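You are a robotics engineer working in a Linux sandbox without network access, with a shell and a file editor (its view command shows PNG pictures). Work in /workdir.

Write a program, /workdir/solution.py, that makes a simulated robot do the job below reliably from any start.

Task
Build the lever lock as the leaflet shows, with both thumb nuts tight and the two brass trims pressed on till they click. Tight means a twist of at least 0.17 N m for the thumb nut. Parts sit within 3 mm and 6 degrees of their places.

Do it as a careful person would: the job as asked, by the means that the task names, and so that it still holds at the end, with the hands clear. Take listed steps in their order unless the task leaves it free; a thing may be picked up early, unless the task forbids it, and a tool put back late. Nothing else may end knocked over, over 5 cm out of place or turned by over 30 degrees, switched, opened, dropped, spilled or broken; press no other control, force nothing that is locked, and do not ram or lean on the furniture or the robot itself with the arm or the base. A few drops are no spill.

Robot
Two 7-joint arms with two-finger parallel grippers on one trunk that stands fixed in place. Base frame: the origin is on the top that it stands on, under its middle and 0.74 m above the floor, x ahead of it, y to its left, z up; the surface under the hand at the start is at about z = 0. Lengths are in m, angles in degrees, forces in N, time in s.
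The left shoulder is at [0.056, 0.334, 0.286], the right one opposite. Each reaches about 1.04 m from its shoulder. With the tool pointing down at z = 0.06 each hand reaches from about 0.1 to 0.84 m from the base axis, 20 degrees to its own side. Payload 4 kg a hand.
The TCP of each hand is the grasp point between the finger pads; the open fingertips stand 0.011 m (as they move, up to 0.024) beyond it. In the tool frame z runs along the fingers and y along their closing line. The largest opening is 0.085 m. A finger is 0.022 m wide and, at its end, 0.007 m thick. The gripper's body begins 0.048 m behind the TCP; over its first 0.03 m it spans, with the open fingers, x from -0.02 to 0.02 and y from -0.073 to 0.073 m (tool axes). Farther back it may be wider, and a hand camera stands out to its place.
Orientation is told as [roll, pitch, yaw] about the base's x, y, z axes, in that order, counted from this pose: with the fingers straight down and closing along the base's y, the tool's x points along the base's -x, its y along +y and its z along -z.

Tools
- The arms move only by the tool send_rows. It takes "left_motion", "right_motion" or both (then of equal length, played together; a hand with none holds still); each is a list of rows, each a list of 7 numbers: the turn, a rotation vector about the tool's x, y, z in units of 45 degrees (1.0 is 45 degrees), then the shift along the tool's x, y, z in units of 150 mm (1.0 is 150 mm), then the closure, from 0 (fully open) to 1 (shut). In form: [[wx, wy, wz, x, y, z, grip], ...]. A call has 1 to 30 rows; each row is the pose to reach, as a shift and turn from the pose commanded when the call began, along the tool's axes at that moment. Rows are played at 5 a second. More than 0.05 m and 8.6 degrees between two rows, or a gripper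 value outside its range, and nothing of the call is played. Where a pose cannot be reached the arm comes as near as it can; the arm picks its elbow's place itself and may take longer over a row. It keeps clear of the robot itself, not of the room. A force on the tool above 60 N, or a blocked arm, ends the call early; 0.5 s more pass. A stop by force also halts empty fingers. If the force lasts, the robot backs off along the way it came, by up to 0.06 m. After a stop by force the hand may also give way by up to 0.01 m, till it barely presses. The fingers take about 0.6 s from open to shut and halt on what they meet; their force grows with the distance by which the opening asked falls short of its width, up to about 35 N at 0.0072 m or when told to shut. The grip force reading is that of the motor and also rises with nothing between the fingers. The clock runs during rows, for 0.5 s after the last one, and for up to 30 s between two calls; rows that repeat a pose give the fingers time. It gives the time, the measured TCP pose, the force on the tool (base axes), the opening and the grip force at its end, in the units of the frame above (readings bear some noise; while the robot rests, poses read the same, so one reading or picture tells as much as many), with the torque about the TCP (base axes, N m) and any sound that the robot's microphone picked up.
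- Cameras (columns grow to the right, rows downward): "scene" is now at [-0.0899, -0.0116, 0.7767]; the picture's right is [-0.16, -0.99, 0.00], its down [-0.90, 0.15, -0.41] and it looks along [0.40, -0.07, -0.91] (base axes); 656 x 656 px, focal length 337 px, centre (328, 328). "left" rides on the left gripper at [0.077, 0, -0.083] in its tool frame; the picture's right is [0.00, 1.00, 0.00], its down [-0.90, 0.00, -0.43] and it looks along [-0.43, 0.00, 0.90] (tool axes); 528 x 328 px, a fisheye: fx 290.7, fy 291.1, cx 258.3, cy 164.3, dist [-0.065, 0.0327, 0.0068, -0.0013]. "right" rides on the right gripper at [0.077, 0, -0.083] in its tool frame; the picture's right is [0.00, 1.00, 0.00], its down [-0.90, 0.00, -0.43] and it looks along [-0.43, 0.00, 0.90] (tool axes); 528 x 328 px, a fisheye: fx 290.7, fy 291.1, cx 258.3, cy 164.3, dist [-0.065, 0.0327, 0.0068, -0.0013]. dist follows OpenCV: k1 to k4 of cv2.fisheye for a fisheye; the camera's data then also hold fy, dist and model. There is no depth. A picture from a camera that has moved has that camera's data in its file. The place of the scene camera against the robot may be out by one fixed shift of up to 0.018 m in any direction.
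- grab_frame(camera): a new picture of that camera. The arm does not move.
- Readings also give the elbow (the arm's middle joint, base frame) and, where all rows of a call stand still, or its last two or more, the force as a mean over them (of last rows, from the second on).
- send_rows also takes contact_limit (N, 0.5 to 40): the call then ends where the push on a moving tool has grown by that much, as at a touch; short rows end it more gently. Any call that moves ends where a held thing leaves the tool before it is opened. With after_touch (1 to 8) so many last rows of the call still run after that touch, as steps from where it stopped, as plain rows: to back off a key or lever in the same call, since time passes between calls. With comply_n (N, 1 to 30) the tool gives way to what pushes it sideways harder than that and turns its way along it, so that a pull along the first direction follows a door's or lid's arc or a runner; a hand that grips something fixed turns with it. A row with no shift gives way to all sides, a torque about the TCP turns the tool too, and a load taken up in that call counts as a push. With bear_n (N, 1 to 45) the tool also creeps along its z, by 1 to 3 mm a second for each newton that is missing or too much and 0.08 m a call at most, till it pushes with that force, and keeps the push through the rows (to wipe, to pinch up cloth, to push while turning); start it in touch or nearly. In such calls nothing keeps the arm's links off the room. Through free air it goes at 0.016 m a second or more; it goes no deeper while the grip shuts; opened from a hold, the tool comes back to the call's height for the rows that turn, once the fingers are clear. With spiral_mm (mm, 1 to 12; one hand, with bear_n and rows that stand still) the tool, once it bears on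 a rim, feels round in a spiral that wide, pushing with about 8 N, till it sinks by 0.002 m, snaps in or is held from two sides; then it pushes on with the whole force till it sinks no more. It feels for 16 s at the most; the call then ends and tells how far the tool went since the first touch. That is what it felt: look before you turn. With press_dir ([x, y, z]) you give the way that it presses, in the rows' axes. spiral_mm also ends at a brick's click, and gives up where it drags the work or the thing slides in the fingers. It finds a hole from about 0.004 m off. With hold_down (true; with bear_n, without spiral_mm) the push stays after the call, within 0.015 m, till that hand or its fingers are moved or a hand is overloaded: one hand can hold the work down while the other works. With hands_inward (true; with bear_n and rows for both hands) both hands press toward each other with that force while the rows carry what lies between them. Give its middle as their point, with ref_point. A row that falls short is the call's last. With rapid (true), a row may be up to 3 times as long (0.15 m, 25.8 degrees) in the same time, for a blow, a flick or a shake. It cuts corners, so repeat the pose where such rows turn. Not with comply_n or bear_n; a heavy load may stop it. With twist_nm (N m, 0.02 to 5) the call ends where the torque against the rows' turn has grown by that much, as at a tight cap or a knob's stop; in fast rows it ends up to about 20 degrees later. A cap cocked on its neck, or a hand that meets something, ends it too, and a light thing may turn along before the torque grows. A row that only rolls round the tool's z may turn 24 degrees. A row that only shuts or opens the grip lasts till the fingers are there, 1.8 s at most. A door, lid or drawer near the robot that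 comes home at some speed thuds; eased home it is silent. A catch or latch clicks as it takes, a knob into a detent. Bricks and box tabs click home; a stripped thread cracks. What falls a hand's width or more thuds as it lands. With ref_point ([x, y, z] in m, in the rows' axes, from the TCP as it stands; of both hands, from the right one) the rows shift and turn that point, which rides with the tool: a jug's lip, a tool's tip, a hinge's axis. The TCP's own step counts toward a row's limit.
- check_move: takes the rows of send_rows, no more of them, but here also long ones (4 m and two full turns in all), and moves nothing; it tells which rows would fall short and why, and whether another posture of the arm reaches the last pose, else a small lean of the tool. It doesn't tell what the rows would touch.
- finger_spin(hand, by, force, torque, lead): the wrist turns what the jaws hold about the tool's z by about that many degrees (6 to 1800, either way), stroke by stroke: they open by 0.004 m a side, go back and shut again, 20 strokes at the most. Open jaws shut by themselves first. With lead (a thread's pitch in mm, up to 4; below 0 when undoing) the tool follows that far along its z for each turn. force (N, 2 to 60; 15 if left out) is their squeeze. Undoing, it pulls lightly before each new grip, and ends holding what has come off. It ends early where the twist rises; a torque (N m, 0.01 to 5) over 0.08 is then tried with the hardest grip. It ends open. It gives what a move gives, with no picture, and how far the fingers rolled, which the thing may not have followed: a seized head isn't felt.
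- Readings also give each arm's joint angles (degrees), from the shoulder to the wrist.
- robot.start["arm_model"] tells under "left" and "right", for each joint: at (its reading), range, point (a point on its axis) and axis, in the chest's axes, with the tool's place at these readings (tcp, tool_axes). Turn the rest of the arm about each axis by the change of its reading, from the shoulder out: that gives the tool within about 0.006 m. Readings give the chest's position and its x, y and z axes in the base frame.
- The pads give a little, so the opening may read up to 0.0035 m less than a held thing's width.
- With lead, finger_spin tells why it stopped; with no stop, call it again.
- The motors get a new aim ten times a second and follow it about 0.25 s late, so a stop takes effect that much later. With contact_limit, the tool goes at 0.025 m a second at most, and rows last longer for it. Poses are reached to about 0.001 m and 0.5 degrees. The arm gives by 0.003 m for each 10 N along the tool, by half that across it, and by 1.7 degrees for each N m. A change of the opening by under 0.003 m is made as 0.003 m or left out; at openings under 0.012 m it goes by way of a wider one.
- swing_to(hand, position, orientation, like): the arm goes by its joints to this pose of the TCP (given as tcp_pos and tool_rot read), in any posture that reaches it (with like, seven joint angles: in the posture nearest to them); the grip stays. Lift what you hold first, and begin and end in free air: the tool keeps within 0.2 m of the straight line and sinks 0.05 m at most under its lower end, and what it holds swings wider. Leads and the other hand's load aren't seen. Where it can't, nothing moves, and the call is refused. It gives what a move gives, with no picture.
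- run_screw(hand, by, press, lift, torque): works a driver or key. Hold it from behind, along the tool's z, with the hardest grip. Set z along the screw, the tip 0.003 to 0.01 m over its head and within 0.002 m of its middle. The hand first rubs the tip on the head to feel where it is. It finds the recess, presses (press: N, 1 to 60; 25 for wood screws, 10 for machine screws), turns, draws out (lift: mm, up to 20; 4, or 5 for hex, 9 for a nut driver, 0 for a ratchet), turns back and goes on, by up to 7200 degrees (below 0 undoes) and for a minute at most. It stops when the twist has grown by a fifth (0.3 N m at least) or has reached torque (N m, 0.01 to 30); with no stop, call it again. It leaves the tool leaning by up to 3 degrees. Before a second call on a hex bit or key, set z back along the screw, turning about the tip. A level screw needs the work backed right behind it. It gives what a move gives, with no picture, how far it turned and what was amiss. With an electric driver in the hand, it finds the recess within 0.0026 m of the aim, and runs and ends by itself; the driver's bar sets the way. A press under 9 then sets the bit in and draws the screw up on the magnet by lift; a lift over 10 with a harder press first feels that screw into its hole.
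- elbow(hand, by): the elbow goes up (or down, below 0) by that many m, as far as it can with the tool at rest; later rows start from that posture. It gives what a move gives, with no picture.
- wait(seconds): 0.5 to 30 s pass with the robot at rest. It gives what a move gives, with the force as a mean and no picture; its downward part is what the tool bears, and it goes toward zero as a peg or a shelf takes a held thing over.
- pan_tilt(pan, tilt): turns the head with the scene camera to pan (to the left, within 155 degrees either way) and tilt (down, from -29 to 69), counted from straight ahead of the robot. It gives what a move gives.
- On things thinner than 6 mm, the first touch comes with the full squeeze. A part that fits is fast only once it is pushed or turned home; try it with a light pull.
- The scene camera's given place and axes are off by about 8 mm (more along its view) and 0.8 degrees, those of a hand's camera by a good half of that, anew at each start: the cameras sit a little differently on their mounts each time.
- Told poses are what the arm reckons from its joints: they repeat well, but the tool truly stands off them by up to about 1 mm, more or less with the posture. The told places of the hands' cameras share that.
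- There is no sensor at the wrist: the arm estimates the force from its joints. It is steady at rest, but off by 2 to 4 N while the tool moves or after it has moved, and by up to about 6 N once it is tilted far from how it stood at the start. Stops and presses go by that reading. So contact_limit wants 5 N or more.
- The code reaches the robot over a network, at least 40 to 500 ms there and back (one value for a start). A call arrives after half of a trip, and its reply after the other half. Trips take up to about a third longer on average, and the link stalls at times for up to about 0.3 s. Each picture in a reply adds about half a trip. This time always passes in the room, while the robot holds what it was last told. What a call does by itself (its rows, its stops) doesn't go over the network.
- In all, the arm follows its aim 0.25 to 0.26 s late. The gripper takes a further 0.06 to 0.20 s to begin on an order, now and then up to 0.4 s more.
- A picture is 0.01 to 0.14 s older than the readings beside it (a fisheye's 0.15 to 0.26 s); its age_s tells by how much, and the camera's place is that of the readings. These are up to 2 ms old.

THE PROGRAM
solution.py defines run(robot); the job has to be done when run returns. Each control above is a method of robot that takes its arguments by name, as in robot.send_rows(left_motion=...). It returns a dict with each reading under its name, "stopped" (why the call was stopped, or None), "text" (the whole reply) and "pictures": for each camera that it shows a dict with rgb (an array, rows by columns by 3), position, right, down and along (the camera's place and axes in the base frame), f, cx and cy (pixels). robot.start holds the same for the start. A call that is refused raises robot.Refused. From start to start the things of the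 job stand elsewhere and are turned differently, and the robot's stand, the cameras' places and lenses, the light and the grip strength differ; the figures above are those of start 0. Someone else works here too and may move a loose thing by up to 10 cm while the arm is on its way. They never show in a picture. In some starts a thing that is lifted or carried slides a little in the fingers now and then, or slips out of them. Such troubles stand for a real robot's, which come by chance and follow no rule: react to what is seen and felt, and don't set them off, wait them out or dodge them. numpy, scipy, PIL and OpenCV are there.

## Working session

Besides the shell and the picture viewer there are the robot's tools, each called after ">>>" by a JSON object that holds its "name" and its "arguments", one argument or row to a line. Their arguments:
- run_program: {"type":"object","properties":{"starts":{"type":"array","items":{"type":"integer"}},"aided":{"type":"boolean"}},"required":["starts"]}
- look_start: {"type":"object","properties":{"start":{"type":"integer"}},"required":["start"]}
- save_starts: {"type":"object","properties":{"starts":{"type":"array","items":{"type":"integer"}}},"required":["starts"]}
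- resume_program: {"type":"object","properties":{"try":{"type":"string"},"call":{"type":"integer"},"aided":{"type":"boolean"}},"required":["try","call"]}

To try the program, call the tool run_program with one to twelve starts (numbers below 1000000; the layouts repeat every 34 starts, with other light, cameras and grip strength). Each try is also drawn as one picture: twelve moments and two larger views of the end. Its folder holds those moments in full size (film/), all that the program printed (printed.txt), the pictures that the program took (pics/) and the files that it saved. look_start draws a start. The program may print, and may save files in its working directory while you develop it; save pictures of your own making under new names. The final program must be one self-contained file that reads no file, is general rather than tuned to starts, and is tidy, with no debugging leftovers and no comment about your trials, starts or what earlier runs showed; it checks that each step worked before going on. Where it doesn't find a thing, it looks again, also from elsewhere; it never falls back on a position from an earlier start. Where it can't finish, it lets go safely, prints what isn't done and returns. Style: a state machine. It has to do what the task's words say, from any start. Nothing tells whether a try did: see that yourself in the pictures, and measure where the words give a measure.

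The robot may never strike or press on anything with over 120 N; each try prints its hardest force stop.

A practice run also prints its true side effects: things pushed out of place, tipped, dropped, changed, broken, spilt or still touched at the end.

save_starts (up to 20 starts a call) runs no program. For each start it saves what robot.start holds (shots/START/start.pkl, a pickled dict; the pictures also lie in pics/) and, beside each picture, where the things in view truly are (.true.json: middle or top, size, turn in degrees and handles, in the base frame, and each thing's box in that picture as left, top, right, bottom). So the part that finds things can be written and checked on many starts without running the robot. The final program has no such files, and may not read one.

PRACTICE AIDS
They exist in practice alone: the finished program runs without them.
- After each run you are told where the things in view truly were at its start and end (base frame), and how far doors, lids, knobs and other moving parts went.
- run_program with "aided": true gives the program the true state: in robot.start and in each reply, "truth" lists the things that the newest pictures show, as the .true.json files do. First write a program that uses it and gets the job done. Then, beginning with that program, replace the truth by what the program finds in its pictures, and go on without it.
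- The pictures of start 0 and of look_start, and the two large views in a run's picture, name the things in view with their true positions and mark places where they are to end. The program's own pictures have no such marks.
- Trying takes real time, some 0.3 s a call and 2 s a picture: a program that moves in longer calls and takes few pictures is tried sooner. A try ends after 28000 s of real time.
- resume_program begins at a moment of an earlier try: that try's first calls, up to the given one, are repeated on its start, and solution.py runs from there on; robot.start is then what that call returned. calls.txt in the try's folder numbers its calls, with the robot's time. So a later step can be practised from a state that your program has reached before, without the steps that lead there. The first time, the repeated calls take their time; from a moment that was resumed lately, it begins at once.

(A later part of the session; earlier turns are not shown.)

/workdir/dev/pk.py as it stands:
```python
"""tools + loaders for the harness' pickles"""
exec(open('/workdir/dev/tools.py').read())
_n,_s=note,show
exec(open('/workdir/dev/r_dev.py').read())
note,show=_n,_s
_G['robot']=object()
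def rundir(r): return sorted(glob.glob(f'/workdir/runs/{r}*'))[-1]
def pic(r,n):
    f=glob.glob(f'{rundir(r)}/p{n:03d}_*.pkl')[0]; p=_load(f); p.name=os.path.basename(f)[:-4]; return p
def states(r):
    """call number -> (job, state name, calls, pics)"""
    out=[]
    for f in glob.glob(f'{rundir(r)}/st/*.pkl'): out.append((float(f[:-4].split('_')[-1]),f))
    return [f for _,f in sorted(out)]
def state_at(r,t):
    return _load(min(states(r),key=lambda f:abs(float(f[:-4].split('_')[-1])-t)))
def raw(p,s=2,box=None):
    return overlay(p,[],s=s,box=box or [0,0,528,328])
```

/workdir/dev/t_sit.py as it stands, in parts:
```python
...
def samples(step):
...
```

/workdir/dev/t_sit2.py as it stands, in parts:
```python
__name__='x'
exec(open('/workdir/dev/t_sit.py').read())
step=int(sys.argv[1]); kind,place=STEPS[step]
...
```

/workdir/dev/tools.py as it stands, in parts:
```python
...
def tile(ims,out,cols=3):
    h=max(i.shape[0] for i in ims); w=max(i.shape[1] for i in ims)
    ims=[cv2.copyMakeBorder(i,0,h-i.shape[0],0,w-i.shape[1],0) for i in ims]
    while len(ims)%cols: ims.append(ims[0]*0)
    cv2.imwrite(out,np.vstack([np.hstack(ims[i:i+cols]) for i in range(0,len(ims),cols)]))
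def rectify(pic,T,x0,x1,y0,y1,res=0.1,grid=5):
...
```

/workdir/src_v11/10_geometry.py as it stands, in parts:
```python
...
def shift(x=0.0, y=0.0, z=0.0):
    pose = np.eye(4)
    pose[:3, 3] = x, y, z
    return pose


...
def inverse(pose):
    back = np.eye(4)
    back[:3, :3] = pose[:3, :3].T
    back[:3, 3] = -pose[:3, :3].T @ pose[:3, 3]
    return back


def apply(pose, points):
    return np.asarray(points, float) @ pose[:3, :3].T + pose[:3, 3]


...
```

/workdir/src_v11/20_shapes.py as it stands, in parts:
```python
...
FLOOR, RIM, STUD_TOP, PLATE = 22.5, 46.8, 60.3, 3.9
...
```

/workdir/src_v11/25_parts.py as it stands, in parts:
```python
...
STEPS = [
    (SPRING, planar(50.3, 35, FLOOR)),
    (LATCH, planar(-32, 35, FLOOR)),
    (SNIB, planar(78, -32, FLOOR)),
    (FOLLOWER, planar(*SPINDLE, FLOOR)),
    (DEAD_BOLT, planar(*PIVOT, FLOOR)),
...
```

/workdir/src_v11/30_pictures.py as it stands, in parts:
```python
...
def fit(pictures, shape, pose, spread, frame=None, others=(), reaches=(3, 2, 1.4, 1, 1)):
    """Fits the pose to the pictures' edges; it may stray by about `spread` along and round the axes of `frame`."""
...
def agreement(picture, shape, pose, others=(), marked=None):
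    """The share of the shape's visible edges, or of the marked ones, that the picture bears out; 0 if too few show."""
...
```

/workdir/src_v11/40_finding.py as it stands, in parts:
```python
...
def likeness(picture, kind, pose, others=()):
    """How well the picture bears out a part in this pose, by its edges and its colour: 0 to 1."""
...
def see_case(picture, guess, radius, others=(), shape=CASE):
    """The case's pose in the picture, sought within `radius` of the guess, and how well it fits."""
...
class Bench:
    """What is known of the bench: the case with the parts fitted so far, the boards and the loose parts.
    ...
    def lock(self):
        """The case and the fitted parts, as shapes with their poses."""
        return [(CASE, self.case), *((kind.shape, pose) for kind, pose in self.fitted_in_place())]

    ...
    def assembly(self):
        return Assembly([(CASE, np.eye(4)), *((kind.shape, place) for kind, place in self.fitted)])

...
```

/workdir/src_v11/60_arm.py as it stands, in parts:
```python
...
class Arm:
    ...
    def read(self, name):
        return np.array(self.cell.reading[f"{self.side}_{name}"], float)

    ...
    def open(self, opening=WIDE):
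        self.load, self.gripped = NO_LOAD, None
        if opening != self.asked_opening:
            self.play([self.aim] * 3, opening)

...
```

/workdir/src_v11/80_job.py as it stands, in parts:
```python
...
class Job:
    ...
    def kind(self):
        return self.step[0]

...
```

View /workdir/v/m.png

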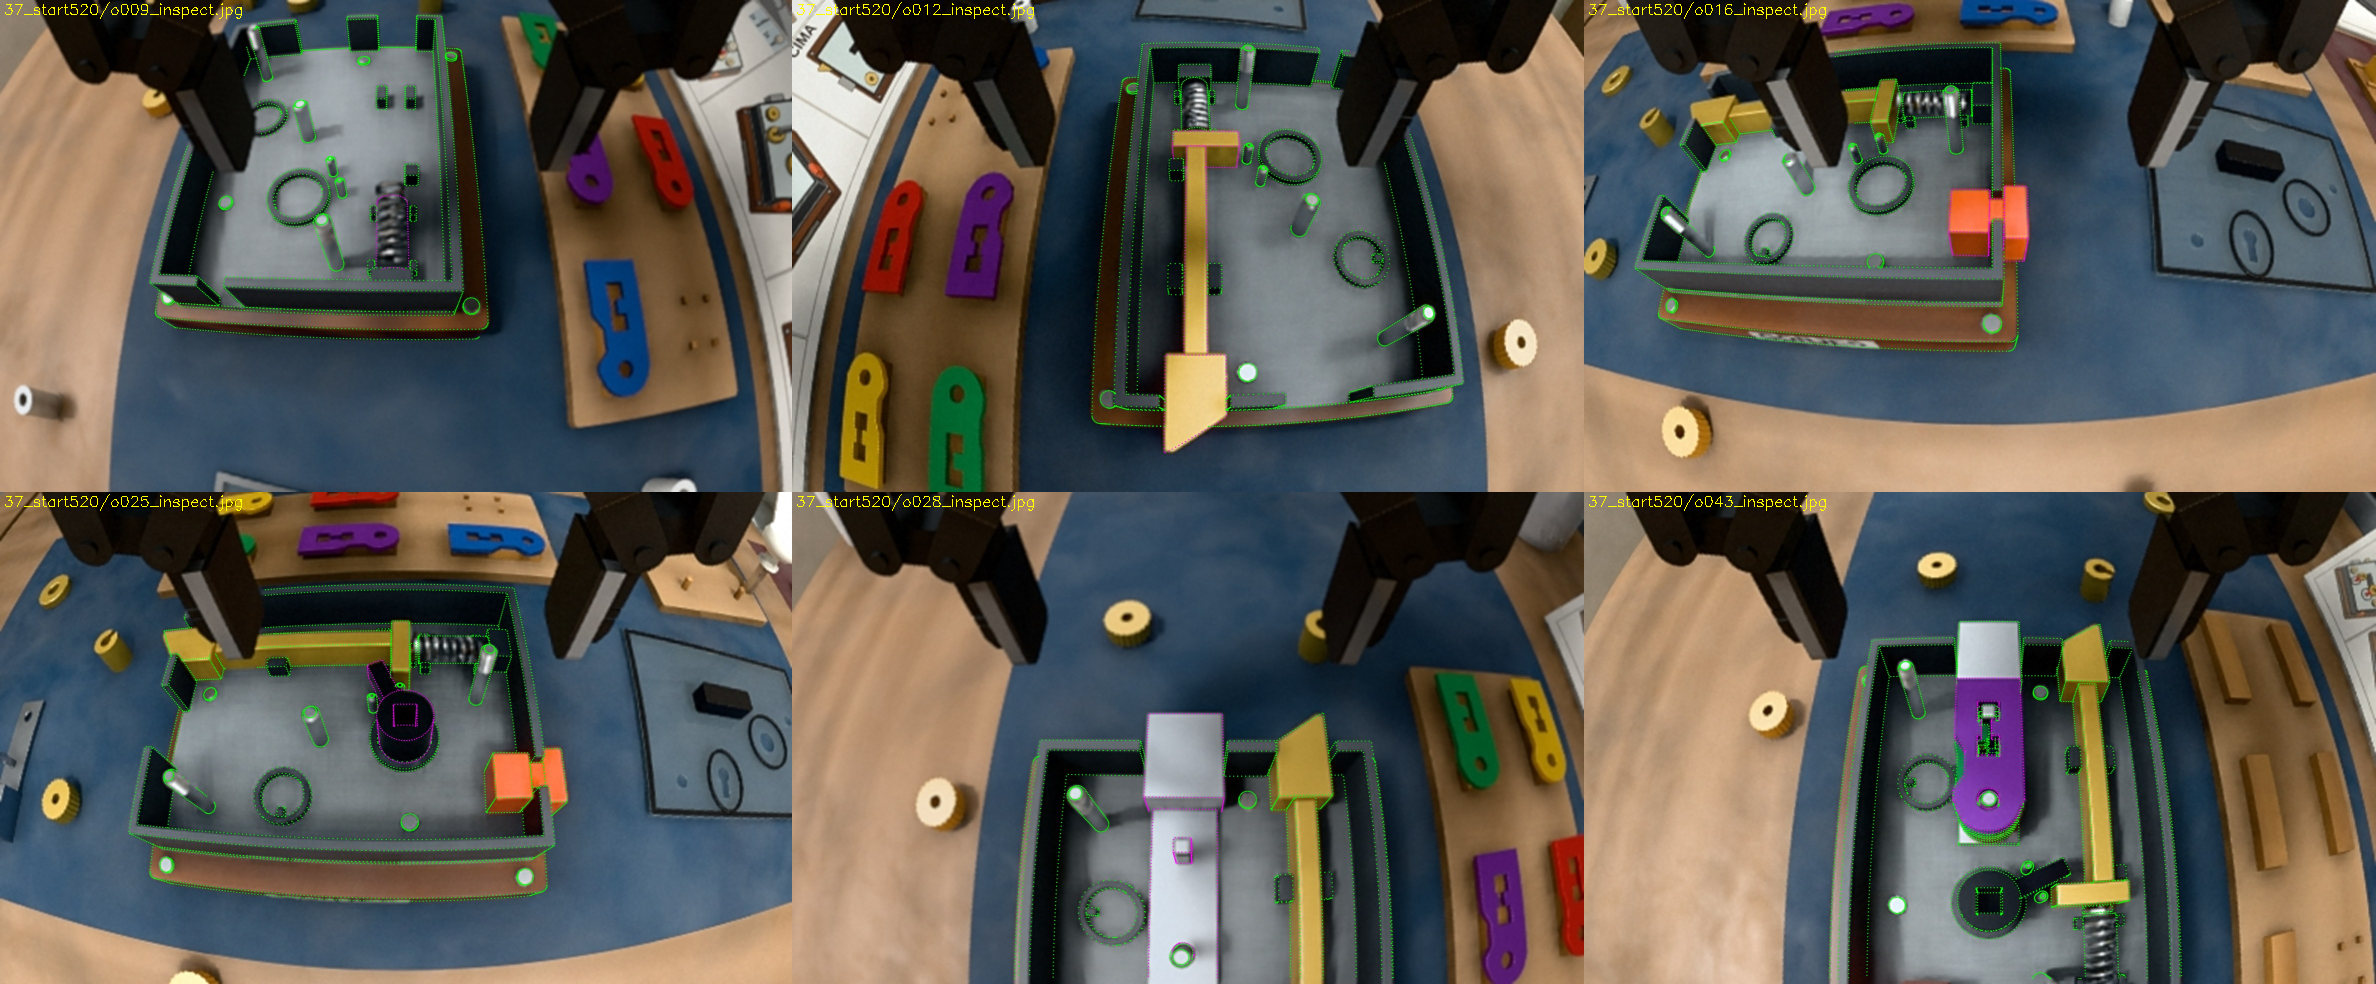

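```bash
cd /workdir && cat dev/t_sit.py; cat src/20_shapes.py | sed -n 55,103p; grep -n "def overlay" -A25 dev/tools.py; grep -n "def tile" -A12 dev/tools.py
```

```text
"""follower inspection samples from all runs: worth and the arm's own agreement"""
exec(open('/workdir/dev/pk.py').read())
import re
def samples(step):
    for d in sorted(glob.glob('/workdir/runs/02[6-9]_*')+glob.glob('/workdir/runs/03*')):
        log=open(d+'/log.txt').read()
        m=re.findall(r's case \[(.*?)\] (\S+) (\S+)',log)
        if not m: continue
        case=planar(*map(float,m[-1][0].split()[:2]),0,float(m[-1][1]))
        steps=[int(x) for x in re.findall(r'>> inspect (\d+)',log)]
        for k,f in zip(steps,sorted(glob.glob(d+'/p*_inspect.pkl'))):
            if k==step and os.path.getsize(f)>1000:
                try: p=_load(f)
                except Exception as e: continue
                p.name=os.path.basename(d).replace('_start','_'); yield p,case
if __name__=='__main__':
    arm=length(FOLLOWER.shape.points[:,:2])>12
    rows=[]
    for p,case0 in samples(3):
        b=Bench(case0,None); b.fitted=STEPS[:3]; kind,place=STEPS[3]; others=b.lock()
        case,_=see_case(p,b.case,0,[(kind.shape,b.case@place)],b.assembly())
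        pose=fit([p],kind.shape,case@place,[1.5,1.5,0.5,0.5,0.5,3],others=others)
        w=agreement(p,kind.shape,pose,others)+likeness(p,kind,pose,others)
        a=agreement(p,kind.shape,pose,others,arm)
        rows.append((a,w,p,pose,apart(pose,case@place)))
    rows.sort(key=lambda r:r[0])
    for a,w,p,pose,ap in rows: print(p.name,'arm %.2f worth %.2f'%(a,w),ap,end=' | ')
    ims=[]
    for a,w,p,pose,ap in rows[:18]:
        p.name+=' %.2f %.2f'%(a,w); ims.append((255*(overlay(p,[(FOLLOWER.shape,pose)],s=3,pad=(45,45))/255.)**0.6).astype(np.uint8))
    tile(ims,'/workdir/v/m.png',6)


PADS = open_pads()
PAD_ROOTS = Shape(block(-13, 8, -55, 55, -36, -26), spacing=5)


# ----------------------------------------------------------------------------------------------
# The lock's case. Its axes: x along the long side, y from the keyhole's wall toward the latch.
# ----------------------------------------------------------------------------------------------

FLOOR, RIM, STUD_TOP, PLATE = 22.5, 46.8, 60.3, 3.9
PIVOT, SPINDLE, KEYHOLE = (-8, -8), (28, -8), (-22, -34)
STUDS = (-56, -40), (60, 12)


def pin(x, y, radius, top):
    return lathe(x, y, [(radius, FLOOR), (radius, top - 1.5), (radius - 1, top)])


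def ring(x, y, inner, outer, z0, z1):
    return disc(x, y, outer, z0, z1), disc(x, y, inner, z0, z1, hole=True)


def keyhole(radius, slot, reach):
    start = np.degrees(np.arcsin(slot / radius))
    return np.r_[arc(0, 0, radius, start - 90, 270 - start), [(-slot, -reach), (slot, -reach)]]


CASE = Shape(
    prism(rounded(-86, 86, -74, 74, 3), 0.6, 17.8),
    block(-80, 80, -60, 60, 17.8, FLOOR),
    prism([(-80, -60), (80, -60), (80, -38.1), (76.15, -38.1), (76.15, -56.15), (-76.15, -56.15),
           (-76.15, -22.9), (-80, -22.9)], FLOOR, RIM),
    prism([(80, -26), (80, 60), (-80, 60), (-80, 46), (-76.15, 46), (-76.15, 56.15), (76.15, 56.15),
           (76.15, -26)], FLOOR, RIM),
    block(-80, -76.15, 7, 24.1, FLOOR, RIM),
    *ring(*SPINDLE, 11.4, 14.5, FLOOR, 25.5), *ring(*KEYHOLE, 9.35, 12.3, FLOOR, 25.1),
    block(-23.45, -20.55, -43.3, -39.05, FLOOR, 25.1),
    pin(*PIVOT, 3.45, 47), pin(14.35, 6.8, 2, 34), pin(26.05, 12, 2, 34),
    *(pin(x, y, 3.05, STUD_TOP) for x, y in STUDS),
    block(-35.8, -26.2, 39.8, 45, FLOOR, 30.5), block(-35.8, -26.2, 25.2, 30.3, FLOOR, 30.5),
    block(15.2, 21.3, 39.9, 45.8, FLOOR, 30.6), block(30.7, 33.4, 29.2, 40.8, FLOOR, 25.7),
    block(66.8, 76.15, 27.2, 42.8, FLOOR, 35.4),
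    *(block(x - 2.2, x + 2.2, y - 1.3, y + 1.3, FLOOR, 28) for x in (37.5, 62.6) for y in (26.7, 43.5)),
    *(disc(x, y, 3.35, 17.8, 19.3) for x in (-76.45, 76.45) for y in (-67.2, 67.2)),
    disc(30, -44.1, 3.35, FLOOR, 23.7), disc(-66.2, 15.9, 3.35, FLOOR, 23.7),
    spacing=1.5)
CASE_OUTLINE = Shape(block(-86, 86, -74, 74, 0, 17.8), block(-80, 80, -60, 60, 17.8, RIM),
                     block(-76, 76, -56, 56, FLOOR, RIM, hole=True), spacing=5)
11:def overlay(pic,items,s=4,pad=25,box=None,rot=True,others=()):
12-    """items: (shape,pose) list -> BGR crop with the model edges drawn"""
13-    uvs=[]
14-    for sh,T in items:
15-        idx,_=pic.visible(sh,T,[o for o in list(items)+list(others) if o[0] is not sh])
16-        uvs.append(pic.project(apply(T,sh.points[idx])))
17-    if box is None:
18-        a=np.concatenate(uvs); c=(a.min(0)+a.max(0))/2 if len(a) else np.array([260,160])
19-        if np.ndim(pad): h=np.array(pad)
20-        else: h=(a.max(0)-a.min(0))/2+pad
21-        box=[*np.round(c-h).astype(int),*(np.round(c-h).astype(int)+np.round(2*h).astype(int))]
22-    M=np.array([[s,0,-box[0]*s+(s-1)/2],[0,s,-box[1]*s+(s-1)/2]],float)
23-    im=cv2.warpAffine(np.ascontiguousarray(pic.rgb[:,:,::-1]),M,(int((box[2]-box[0])*s),int((box[3]-box[1])*s)),flags=cv2.INTER_CUBIC)
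24-    for k,uv in enumerate(uvs):
25-        for q in uv@M[:,:2].T+M[:,2]:
26-            cv2.circle(im,tuple(np.round(q*16).astype(int)),10,[(0,255,0),(255,0,255),(0,0,255),(255,255,0)][k%4],-1,cv2.LINE_AA,4)
27-    if rot: im=cv2.rotate(im,cv2.ROTATE_180)
28-    cv2.putText(im,getattr(pic,'name',''),(3,14),0,0.5,(0,255,255),1)
29-    return im
30-def tile(ims,out,cols=3):
31-    h=max(i.shape[0] for i in ims); w=max(i.shape[1] for i in ims)
32-    ims=[cv2.copyMakeBorder(i,0,h-i.shape[0],0,w-i.shape[1],0) for i in ims]
33-    while len(ims)%cols: ims.append(ims[0]*0)
34-    cv2.imwrite(out,np.vstack([np.hstack(ims[i:i+cols]) for i in range(0,len(ims),cols)]))
35-def rectify(pic,T,x0,x1,y0,y1,res=0.1,grid=5):
36-    u,v=np.meshgrid(np.arange(x0,x1,res),np.arange(y1,y0,-res))
30:def tile(ims,out,cols=3):
31-    h=max(i.shape[0] for i in ims); w=max(i.shape[1] for i in ims)
32-    ims=[cv2.copyMakeBorder(i,0,h-i.shape[0],0,w-i.shape[1],0) for i in ims]
33-    while len(ims)%cols: ims.append(ims[0]*0)
34-    cv2.imwrite(out,np.vstack([np.hstack(ims[i:i+cols]) for i in range(0,len(ims),cols)]))
35-def rectify(pic,T,x0,x1,y0,y1,res=0.1,grid=5):
36-    u,v=np.meshgrid(np.arange(x0,x1,res),np.arange(y1,y0,-res))
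37-    m=pic.project(apply(T,np.stack([u,v,0*u],-1))).astype(np.float32)
38-    im=cv2.remap(np.ascontiguousarray(pic.rgb[:,:,::-1]),m[...,0],m[...,1],cv2.INTER_CUBIC)
39-    if grid:
40-        for x in range(int(np.ceil(x0/grid)*grid),int(x1)+1,grid):
41-            for y in range(int(np.ceil(y0/grid)*grid),int(y1)+1,grid):
42-                cv2.circle(im,(round((x-x0)/res),round((y1-y)/res)),3 if x==0 and y==0 else 1,(0,0,255) if x%10==0 and y%10==0 else (0,255,0),-1)
```

```bash
cd /workdir && cat src/30_pictures.py
```

```text
# ----------------------------------------------------------------------------------------------
# Pictures, and fitting shapes to their edges
# ----------------------------------------------------------------------------------------------

GAMMA = 2.2

# For each colour: the hue's middle and half-width, where saturation and brightness fade in and out,
# and the contrast with its surroundings that a thing of this colour shows.
COLOURS = {
    "brass": (57, 23, (0.04, 0.09, 2, 3), (25, 50, 300, 301), 0.22),
    "orange": (11, 11, (0.25, 0.38, 2, 3), (70, 110, 300, 301), 0.3),
    "red": (1, 12, (0.5, 0.65, 2, 3), (50, 80, 300, 301), 0.1),
    "blue": (212, 14, (0.55, 0.72, 2, 3), (70, 100, 300, 301), 0.1),
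    "yellow": (47, 11, (0.1, 0.55, 2, 3), (70, 110, 300, 301), 0.1),
    "green": (145, 22, (0.4, 0.6, 2, 3), (45, 70, 300, 301), 0.1),
    "purple": (280, 25, (0.3, 0.5, 2, 3), (45, 70, 300, 301), 0.1),
    "white": (0, 360, (-1, 0, 0.2, 0.33), (70, 110, 300, 301), 0.25),
    "steel": (0, 360, (-1, 0, 0.2, 0.36), (40, 70, 300, 301), 0.25),
    "black": (0, 360, (-1, 0, 2, 3), (-1, 0, 85, 135), 0.3),
    "coil": (0, 360, (-1, 0, 0.25, 0.42), (40, 70, 300, 301), 0.18),
}


class Picture:
    """One frame with its camera; `pose` is the camera's place as far as it is known."""

    def __init__(self, data, camera, tool=None, opening=WIDE):
        self.camera, self.tool, self.opening = camera, tool, opening
        self.fingers = [] if tool is None else [(FINGER, pose) for pose in finger_poses(tool, opening)]
        self.rgb = np.asarray(data["rgb"])
        self.image = self.rgb.astype(np.float32)
        self.focal = np.array([data["f"], data.get("fy", data["f"])], float)
        self.centre = np.array([data["cx"], data["cy"]], float)
        self.fisheye = np.array(data["dist"], float) if data.get("model") == "fisheye" else None
        axes = np.array([data["right"], data["down"], data["along"]], float).T
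        self.told = shift(*np.array(data["position"], float) * 1000)
        self.told[:3, :3] = Rotation.from_matrix(axes).as_matrix()
        self.pose = self.told.copy()
        self.balls, self.tints = NO_LOAD, {}

    @property
    def eye(self):
        return self.pose[:3, 3]

    @property
    def grain(self):
        """How many mm of the bench under the camera a pixel spans."""
        return self.eye[2] / self.focal[0]

    def _bend(self, angle):
        k, square = self.fisheye, angle * angle
        return 1 + square * (k[0] + square * (k[1] + square * (k[2] + square * k[3])))

    def pixels(self, local):
        """Pixels of points given in the camera's axes."""
        if self.fisheye is None:
            return local[..., :2] / np.maximum(local[..., 2:], 1e-3) * self.focal + self.centre
        off = length(local[..., :2]) + 1e-9
        angle = np.minimum(np.arctan2(off, local[..., 2]), 1.5)
        return local[..., :2] * (angle * self._bend(angle) / off)[..., None] * self.focal + self.centre

    def project(self, points):
        return self.pixels(apply(inverse(self.pose), points))

    def inside(self, pixels, border=2):
        size = np.array(self.rgb.shape[1::-1])
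        return np.all((pixels >= border) & (pixels <= size - 1 - border), -1)

    def sample(self, pixels):
        flat = pixels.reshape(-1, pixels.shape[-2], 2).astype(np.float32)
        colours = cv2.remap(self.image, flat, None, cv2.INTER_LINEAR, borderMode=cv2.BORDER_REPLICATE)
        return colours.reshape(*pixels.shape[:-1], 3)

    def visible(self, shape, pose, others=()):
        """Indices of the shape's edge points in plain sight, and which of them are outlines."""
        index, outline = shape.visible(apply(inverse(pose), self.eye))
        shown = self.shows(apply(pose, shape.points[index]), others)
        return index[shown], outline[shown]

    def shows(self, points, others=()):
        """Which points are in the picture and hidden neither by the fingers nor by the other shapes."""
        shown = self.inside(self.project(points), 3)
        shown[shown] = ~hidden_by((*self.fingers, *others), points[shown], self.eye)
        return shown

    def normals(self, points, tangents):
        pixels = self.project(points)
        along = unit(self.project(points + 0.1 * tangents) - pixels)
        return pixels, np.c_[along[:, 1], -along[:, 0]]

    def edges_near(self, pixels, normals, reach):
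        """For each pixel, the signed distance to the likeliest edge across it, and its strength."""
        half = int(2 * (2 * reach + 1.5))
        steps = np.arange(-half, half + 1) / 2
        line = pixels[:, None] + normals[:, None] * steps[:, None]
        side = np.c_[-normals[:, 1], normals[:, 0]][:, None]
        colours = (self.sample(line) + self.sample(line + side) + self.sample(line - side)) / 3
        light = 255 * (colours / 255) ** GAMMA
        slope = light[:, 2:] - light[:, :-2] + 0.5 * np.pad(light[:, 4:] - light[:, :-4], ((0, 0), (1, 1), (0, 0)))
        strength = length(slope) / 2
        before, here, after = strength[:, :-2], strength[:, 1:-1], strength[:, 2:]
        level = colours[:, 2:-2].max(2) + 10
        plain = here * np.sqrt(128 / (level + 20)) / (GAMMA * (level / 255) ** (GAMMA - 1))
        steps = steps[2:-2]
        worth = np.where((here >= before) & (here > after), plain, 0) * np.exp(-0.5 * (steps / reach) ** 2)
        pick = np.arange(len(pixels)), worth.argmax(1)
        a, b, c = before[pick], here[pick], after[pick]
        offset = steps[pick[1]] + 0.25 * (a - c) / np.minimum(a - 2 * b + c, -1e-6)
        return offset, np.where(worth[pick] > 0, plain[pick], 0)

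    def edge_field(self):
        """Each pixel's edge direction as a doubled angle, of length 0 (flat) to 1 (a clear edge)."""
        smooth = cv2.GaussianBlur(self.image, (0, 0), 0.6)
        gx, gy = (cv2.Sobel(smooth, cv2.CV_32F, *order, scale=0.125) for order in ((1, 0), (0, 1)))
        xx, yy, xy = (gx * gx).sum(2), (gy * gy).sum(2), (gx * gy).sum(2)
        faint = 0.3 * (smooth.max(2) + 30)
        return np.dstack([xx - yy, 2 * xy]) / (xx + yy + faint)[..., None]

    def tint(self, colour):
        """For each pixel, from 0 to 1, how well it fits a small thing of this colour."""
        if colour and colour not in self.tints:
            image = self._wires[0] if colour == "coil" else self._smooth
            hue, saturation, value = cv2.split(cv2.cvtColor(image, cv2.COLOR_RGB2HSV))
            middle, width, vivid, bright, stands_out = COLOURS[colour]
            wood = hue[(hue > 15) & (hue < 38) & (saturation > 0.25)]
            if colour == "brass":
                middle += (np.median(wood) if len(wood) > 0.03 * hue.size else 25) - 29
            tint = np.clip(0.5 + (width - np.abs(wrap(hue - middle))) / 5, 0, 1)
            tint *= np.interp(saturation, vivid, (0, 1, 1, 0)) * np.interp(value, bright, (0, 1, 1, 0))
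            contrast = np.interp((self._blackness if colour == "black" else self._contrast) / stands_out, (0.5, 1), (0, 1))
            if colour == "coil":
                contrast = np.maximum(self._wires[1], np.interp(self.grain, (0.7, 1), (0, 0.7)) * contrast)
            self.tints[colour] = (tint * contrast).astype(np.float32)
        return self.tints.get(colour)

    def _smooth(self):
        return cv2.GaussianBlur(self.image, (0, 0), 0.7)

    def _contrast(self):
        """How much each pixel differs from the most similar ground near it."""
        ground = np.log(cv2.medianBlur(self.rgb, 2 * min(int(38 / self.grain), 70) + 1) + np.float32(15))
        own, reach = np.log(self._smooth + 15), int(14 / self.grain)
        return np.min([length(own - np.roll(ground, step, (0, 1))) for step in itertools.product((-reach, reach), repeat=2)], 0)

    def _blackness(self):
        """How much darker and greyer each pixel is than the ground near it."""
        light = self._smooth.mean(2) + 15
        chroma = np.ptp(cv2.GaussianBlur(self.image, (0, 0), 1.0), axis=2) / (self._smooth.max(2) + 15)
        ground_light, ground_chroma = (cv2.resize(percentile_filter(layer[::8, ::8], rank, min(int(11 / self.grain), 20)), light.shape[::-1])
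                                       for layer, rank in ((light, 25), (chroma, 40)))
        return 0.7 * np.maximum(np.log(ground_light / light), 0) + 1.5 * np.maximum(ground_chroma - chroma, 0)

    def _wires(self):
        """The colour of fine bright lines, and from 0 to 1 how clearly they alternate with dark ones."""
        reach = int(2.2 / self.grain + 0.9)
        kernel = cv2.getStructuringElement(cv2.MORPH_ELLIPSE, (2 * reach + 1, 2 * reach + 1))
        bright, dark = (cv2.morphologyEx(self.image, way, kernel) for way in (cv2.MORPH_CLOSE, cv2.MORPH_OPEN))
        above, below = (cv2.GaussianBlur(a.mean(2), (0, 0), 0.6 * reach) for a in (bright - self.image, self.image - dark))
        return bright, np.interp(np.minimum(above, below) / (self.image.mean(2) + 60), (0.018, 0.035), (0, 1))

    def levelled(self, grain):
        """The picture as a coarser camera at the same place would take it looking straight down."""
        half = 160
        level = Picture({"rgb": np.zeros((2 * half, 2 * half, 3), np.uint8), "f": self.eye[2] / grain, "cx": half, "cy": half,
                         "right": (1, 0, 0), "down": (0, -1, 0), "along": -UP, "position": self.eye / 1000}, self.camera)
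        pixels = self.project(level.on_plane(np.dstack(np.mgrid[:2 * half, :2 * half][::-1]).astype(float), 0))
        level.image = self.sample(pixels)
        level.edge_field *= self.inside(pixels, 4)[..., None]
        return level

    def silhouette(self, shape, pose, corner=(0, 0), size=None):
        """A mask of the shape, in the whole picture or in a window of it."""
        mask = np.zeros(self.rgb.shape[:2] if size is None else size[::-1], np.uint8)
        for rings, hole in shape.solids:
            rings = np.round((self.project(apply(pose @ inverse(shape.drawn), rings)) - corner) * 16).astype(np.int32)
            if hole:
                cv2.fillPoly(mask, [rings[-1]], 0, shift=4)
                continue
            ahead = np.roll(rings, -1, 1)
            for polygon in (*rings, *np.stack([rings[:-1], ahead[:-1], ahead[1:], rings[1:]], 2).reshape(-1, 4, 2)):
                cv2.fillPoly(mask, [polygon], 1, shift=4)
        return mask

    def on_plane(self, pixels, z):
        """Where the rays through these pixels meet the level plane at height z."""
        rays = np.concatenate([(pixels - self.centre) / self.focal, np.ones_like(pixels[..., :1])], -1)
        if self.fisheye is not None:
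            angle = bent = length(rays[..., :2]) + 1e-9
            for _ in range(6):
                angle = bent / self._bend(angle)
            rays[..., 2] = bent / np.tan(angle)
        rays = rays @ self.pose[:3, :3].T
        return self.eye + rays * (z - self.eye[2]) / np.minimum(rays[..., 2:], -1e-3)


def edge_equations(picture, shape, pose, frame, index, reach):
    """Normal equations for the small motion, in `frame`, that lays the shape's edges on the picture's."""
    points = apply(pose, shape.points[index])
    pixels, normals = picture.normals(points, shape.tangents[index] @ pose[:3, :3].T)
    offset, strength = picture.edges_near(pixels, normals, reach)
    weight = np.clip(strength / 15, 0, 1) ** 2 / (1 + (offset / (0.4 * reach)) ** 2) ** 2
    pull = np.sum((picture.project(points + 0.01 * frame[:3, :3].T[:, None]) - pixels) * normals, 2).T / 0.01
    slopes = np.c_[pull, np.radians(np.cross(apply(inverse(frame), points), pull))]
    weight *= min(1.0, 150 / len(index)) / (0.5 * reach) ** 2
    return slopes.T @ (slopes * weight[:, None]), slopes.T @ (weight * offset)


def fit(pictures, shape, pose, spread, frame=None, others=(), reaches=(3, 2, 1.4, 1, 1)):
    """Fits the pose to the pictures' edges; it may stray by about `spread` along and round the axes of `frame`."""
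    frame = shift(*pose[:3, 3]) if frame is None else frame
    prior = np.diag(1 / np.maximum(spread, 1e-3) ** 2)
    held, total = inverse(frame) @ pose, np.zeros(6)
    for count, reach in enumerate(reaches):
        if count % 3 == 0:
            shown = [picture.visible(shape, pose, others)[0] for picture in pictures]
        matrix, pull = prior.copy(), -prior @ total
        for picture, index in zip(pictures, shown):
            if len(index) > 5:
                more, harder = edge_equations(picture, shape, pose, frame @ shift(*total[:3]), index, reach)
                matrix, pull = matrix + more, pull + harder
        total += np.linalg.solve(matrix, pull)
        pose = frame @ nudge(total) @ held
    return pose


def agreement(picture, shape, pose, others=(), marked=None):
    """The share of the shape's visible edges, or of the marked ones, that the picture bears out; 0 if too few show."""
    index, outline = picture.visible(shape, pose, others)
    if marked is not None:
        index, outline = index[marked[index]], outline[marked[index]]
    if len(index) < 12:
        return 0.0
    pixels, normals = picture.normals(apply(pose, shape.points[index]), shape.tangents[index] @ pose[:3, :3].T)
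    offset, strength = picture.edges_near(pixels, normals, 1.0)
    good = np.clip(strength / 12, 0, 1) * np.exp(-0.5 * (offset / 0.7) ** 2)
    return float(np.average(good, weights=np.where(outline, 1.0, 0.4)))


def doubled(normals):
    return np.c_[normals[:, 0] ** 2 - normals[:, 1] ** 2, 2 * normals[:, 0] * normals[:, 1]]


def match(picture, shape, poses, radius, tint=None):
    """Slides the shape in each pose over the picture, by up to `radius` mm; gives scores and poses, best first.

    `tint` tells for each pixel, from 0 to 1, how well it fits the shape's colour."""
    layers = picture.edge_field if tint is None else np.dstack([picture.edge_field, tint])
    found = []
    for pose in poses:
        eye = apply(inverse(pose), picture.eye)
        index, outline = shape.visible(eye)
        pixels, normals = picture.normals(apply(pose, shape.points[index]), shape.tangents[index] @ pose[:3, :3].T)
        middle = apply(pose, shape.points.mean(0))
        scale = picture.focal[0] / length(middle - picture.eye)
        slide, rim = int(radius * scale) + 1, max(2, int(2.5 * scale))
        corner = np.floor(pixels.min(0)).astype(int) - rim - 1
        size = np.ceil(pixels.max(0)).astype(int) - corner + rim + 2
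        if size.max() > 2 * layers.shape[1]:
            continue
        weights = np.where(outline, 1.0, 0.4)
        template = np.zeros((size[1], size[0], layers.shape[2]), np.float32)
        cells = np.round(pixels - corner).astype(int)
        np.add.at(template[..., :2], (cells[:, 1], cells[:, 0]), doubled(normals) * (weights / weights.sum())[:, None])
        if tint is not None:
            body = picture.silhouette(shape, pose, corner, size)
            around = cv2.dilate(body, np.ones((2 * rim + 1, 2 * rim + 1), np.uint8)) - body
            template[..., 2] = 0.7 * body / body.sum() - 0.5 * around / around.sum()
        origin = np.float32([[1, 0, slide - corner[0]], [0, 1, slide - corner[1]]])
        window = cv2.warpAffine(layers, origin, tuple(map(int, size + 2 * slide)), flags=cv2.INTER_NEAREST)
        _, score, _, best = cv2.minMaxLoc(cv2.matchTemplate(window, template, cv2.TM_CCORR))
        moved = picture.on_plane(picture.project(middle) + best - slide, middle[2])
        found.append((score, shift(*(moved - middle)) @ pose))
    return sorted(found, key=lambda item: -item[0])


def slides(picture, shape, pose, frame):
    """The likeliest poses of a held thing that may have slid along the pads and turned between them."""
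    index, outline = picture.visible(shape, pose)
    if len(index) < 12:
        return []
    index, outline = (column[::len(index) // 200 + 1] for column in (index, outline))
    steps = np.arange(-12, 13) * 0.75
    shifts = np.array(list(itertools.product(steps, [0], steps)))
    found = []
    for angle in range(-24, 25, 3):
        turned = frame @ turn(y=angle) @ inverse(frame) @ pose
        points = apply(turned, shape.points[index])
        _, normals = picture.normals(points, shape.tangents[index] @ turned[:3, :3].T)
        pixels = picture.project(points + (shifts @ frame[:3, :3].T)[:, None]).astype(np.float32)
        field = cv2.remap(picture.edge_field, pixels, None, cv2.INTER_LINEAR)
        scores = np.average(np.sum(field * doubled(normals), 2), 1, np.where(outline, 1.0, 0.4))
        found.append((scores.max(), shift(*frame[:3, :3] @ shifts[scores.argmax()]) @ turned))
    return [pose for _, pose in sorted(found, key=lambda item: -item[0])[:3]]


def measure_mount(frames, guess=None):
    """The hand camera's place in the tool's axes, from frames that show the wide open pads; and the fit's worth."""
    pictures = [Picture(frame, "hand") for frame in frames]
    camera = DOWN @ CAMERA_MOUNT
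    for picture in pictures:
        picture.pose = camera
    if guess is None:
        grid = itertools.product((-6, -2, 2, 6), (-6, -2, 2, 6), range(-15, 16, 2))
        starts = [tool for _, tool in match(pictures[0], PADS, [shift(*camera[:3, :3] @ p) @ DOWN for p in grid], 3)[:5]]
    else:
        starts = [camera @ inverse(guess)]
    fits = []
    for tool in starts:
        roots = [(PAD_ROOTS, tool)]
        tool = fit(pictures, PADS, tool, [5, 5, 5, 1, 1, 1], others=roots, reaches=(3, 2, 2, 1.4, 1, 1, 1, 1, 1))
        fits.append((np.mean([agreement(picture, PADS, tool, roots) for picture in pictures]), tool))
    worth, tool = max(fits, key=lambda item: item[0])
    return inverse(tool) @ camera, worth
```

```bash
cd /workdir && export OMP_NUM_THREADS=1 && cat > dev/t_spr.py <<'EOF'
exec(open('/workdir/dev/t_sit.py').read().split("if __name__")[0])
import pickle
rows=[]
for p,case0 in samples(0):
    b=Bench(case0,None); kind,place=STEPS[0]; others=b.lock()
    case,_=see_case(p,b.case,0,[(kind.shape,b.case@place)],b.assembly())
    pose=fit([p],kind.shape,case@place,[1.5,1.5,0.5,0.5,0.5,3],others=others)
    w=agreement(p,kind.shape,pose,others)+likeness(p,kind,pose,others)
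    rows.append((w,p,case,pose))
rows.sort(key=lambda r:r[0])
print(len(rows))
ims=[]
for w,p,case,pose in rows[:40]:
    eye=apply(inverse(case),p.eye)
    im=rectify(p,case@shift(z=FLOOR+6.4),20,80,22,48,res=0.15,grid=0)
    im=(255*(im/255.)**0.7).astype(np.uint8)
    for x in (34.3,66.3): cv2.line(im,(round((x-20)/0.15),0),(round((x-20)/0.15),25),(0,255,0),1); cv2.line(im,(round((x-20)/0.15),150),(round((x-20)/0.15),175),(0,255,0),1)
    cv2.putText(im,'%s %.2f e %d %d %d'%(p.name,w,*(eye-(50,35,29))),(3,14),0,0.45,(0,255,255),1)
    ims.append(im)
tile(ims,'/workdir/v/m.png',5)
EOF
python dev/t_spr.py
```

```text
105
```

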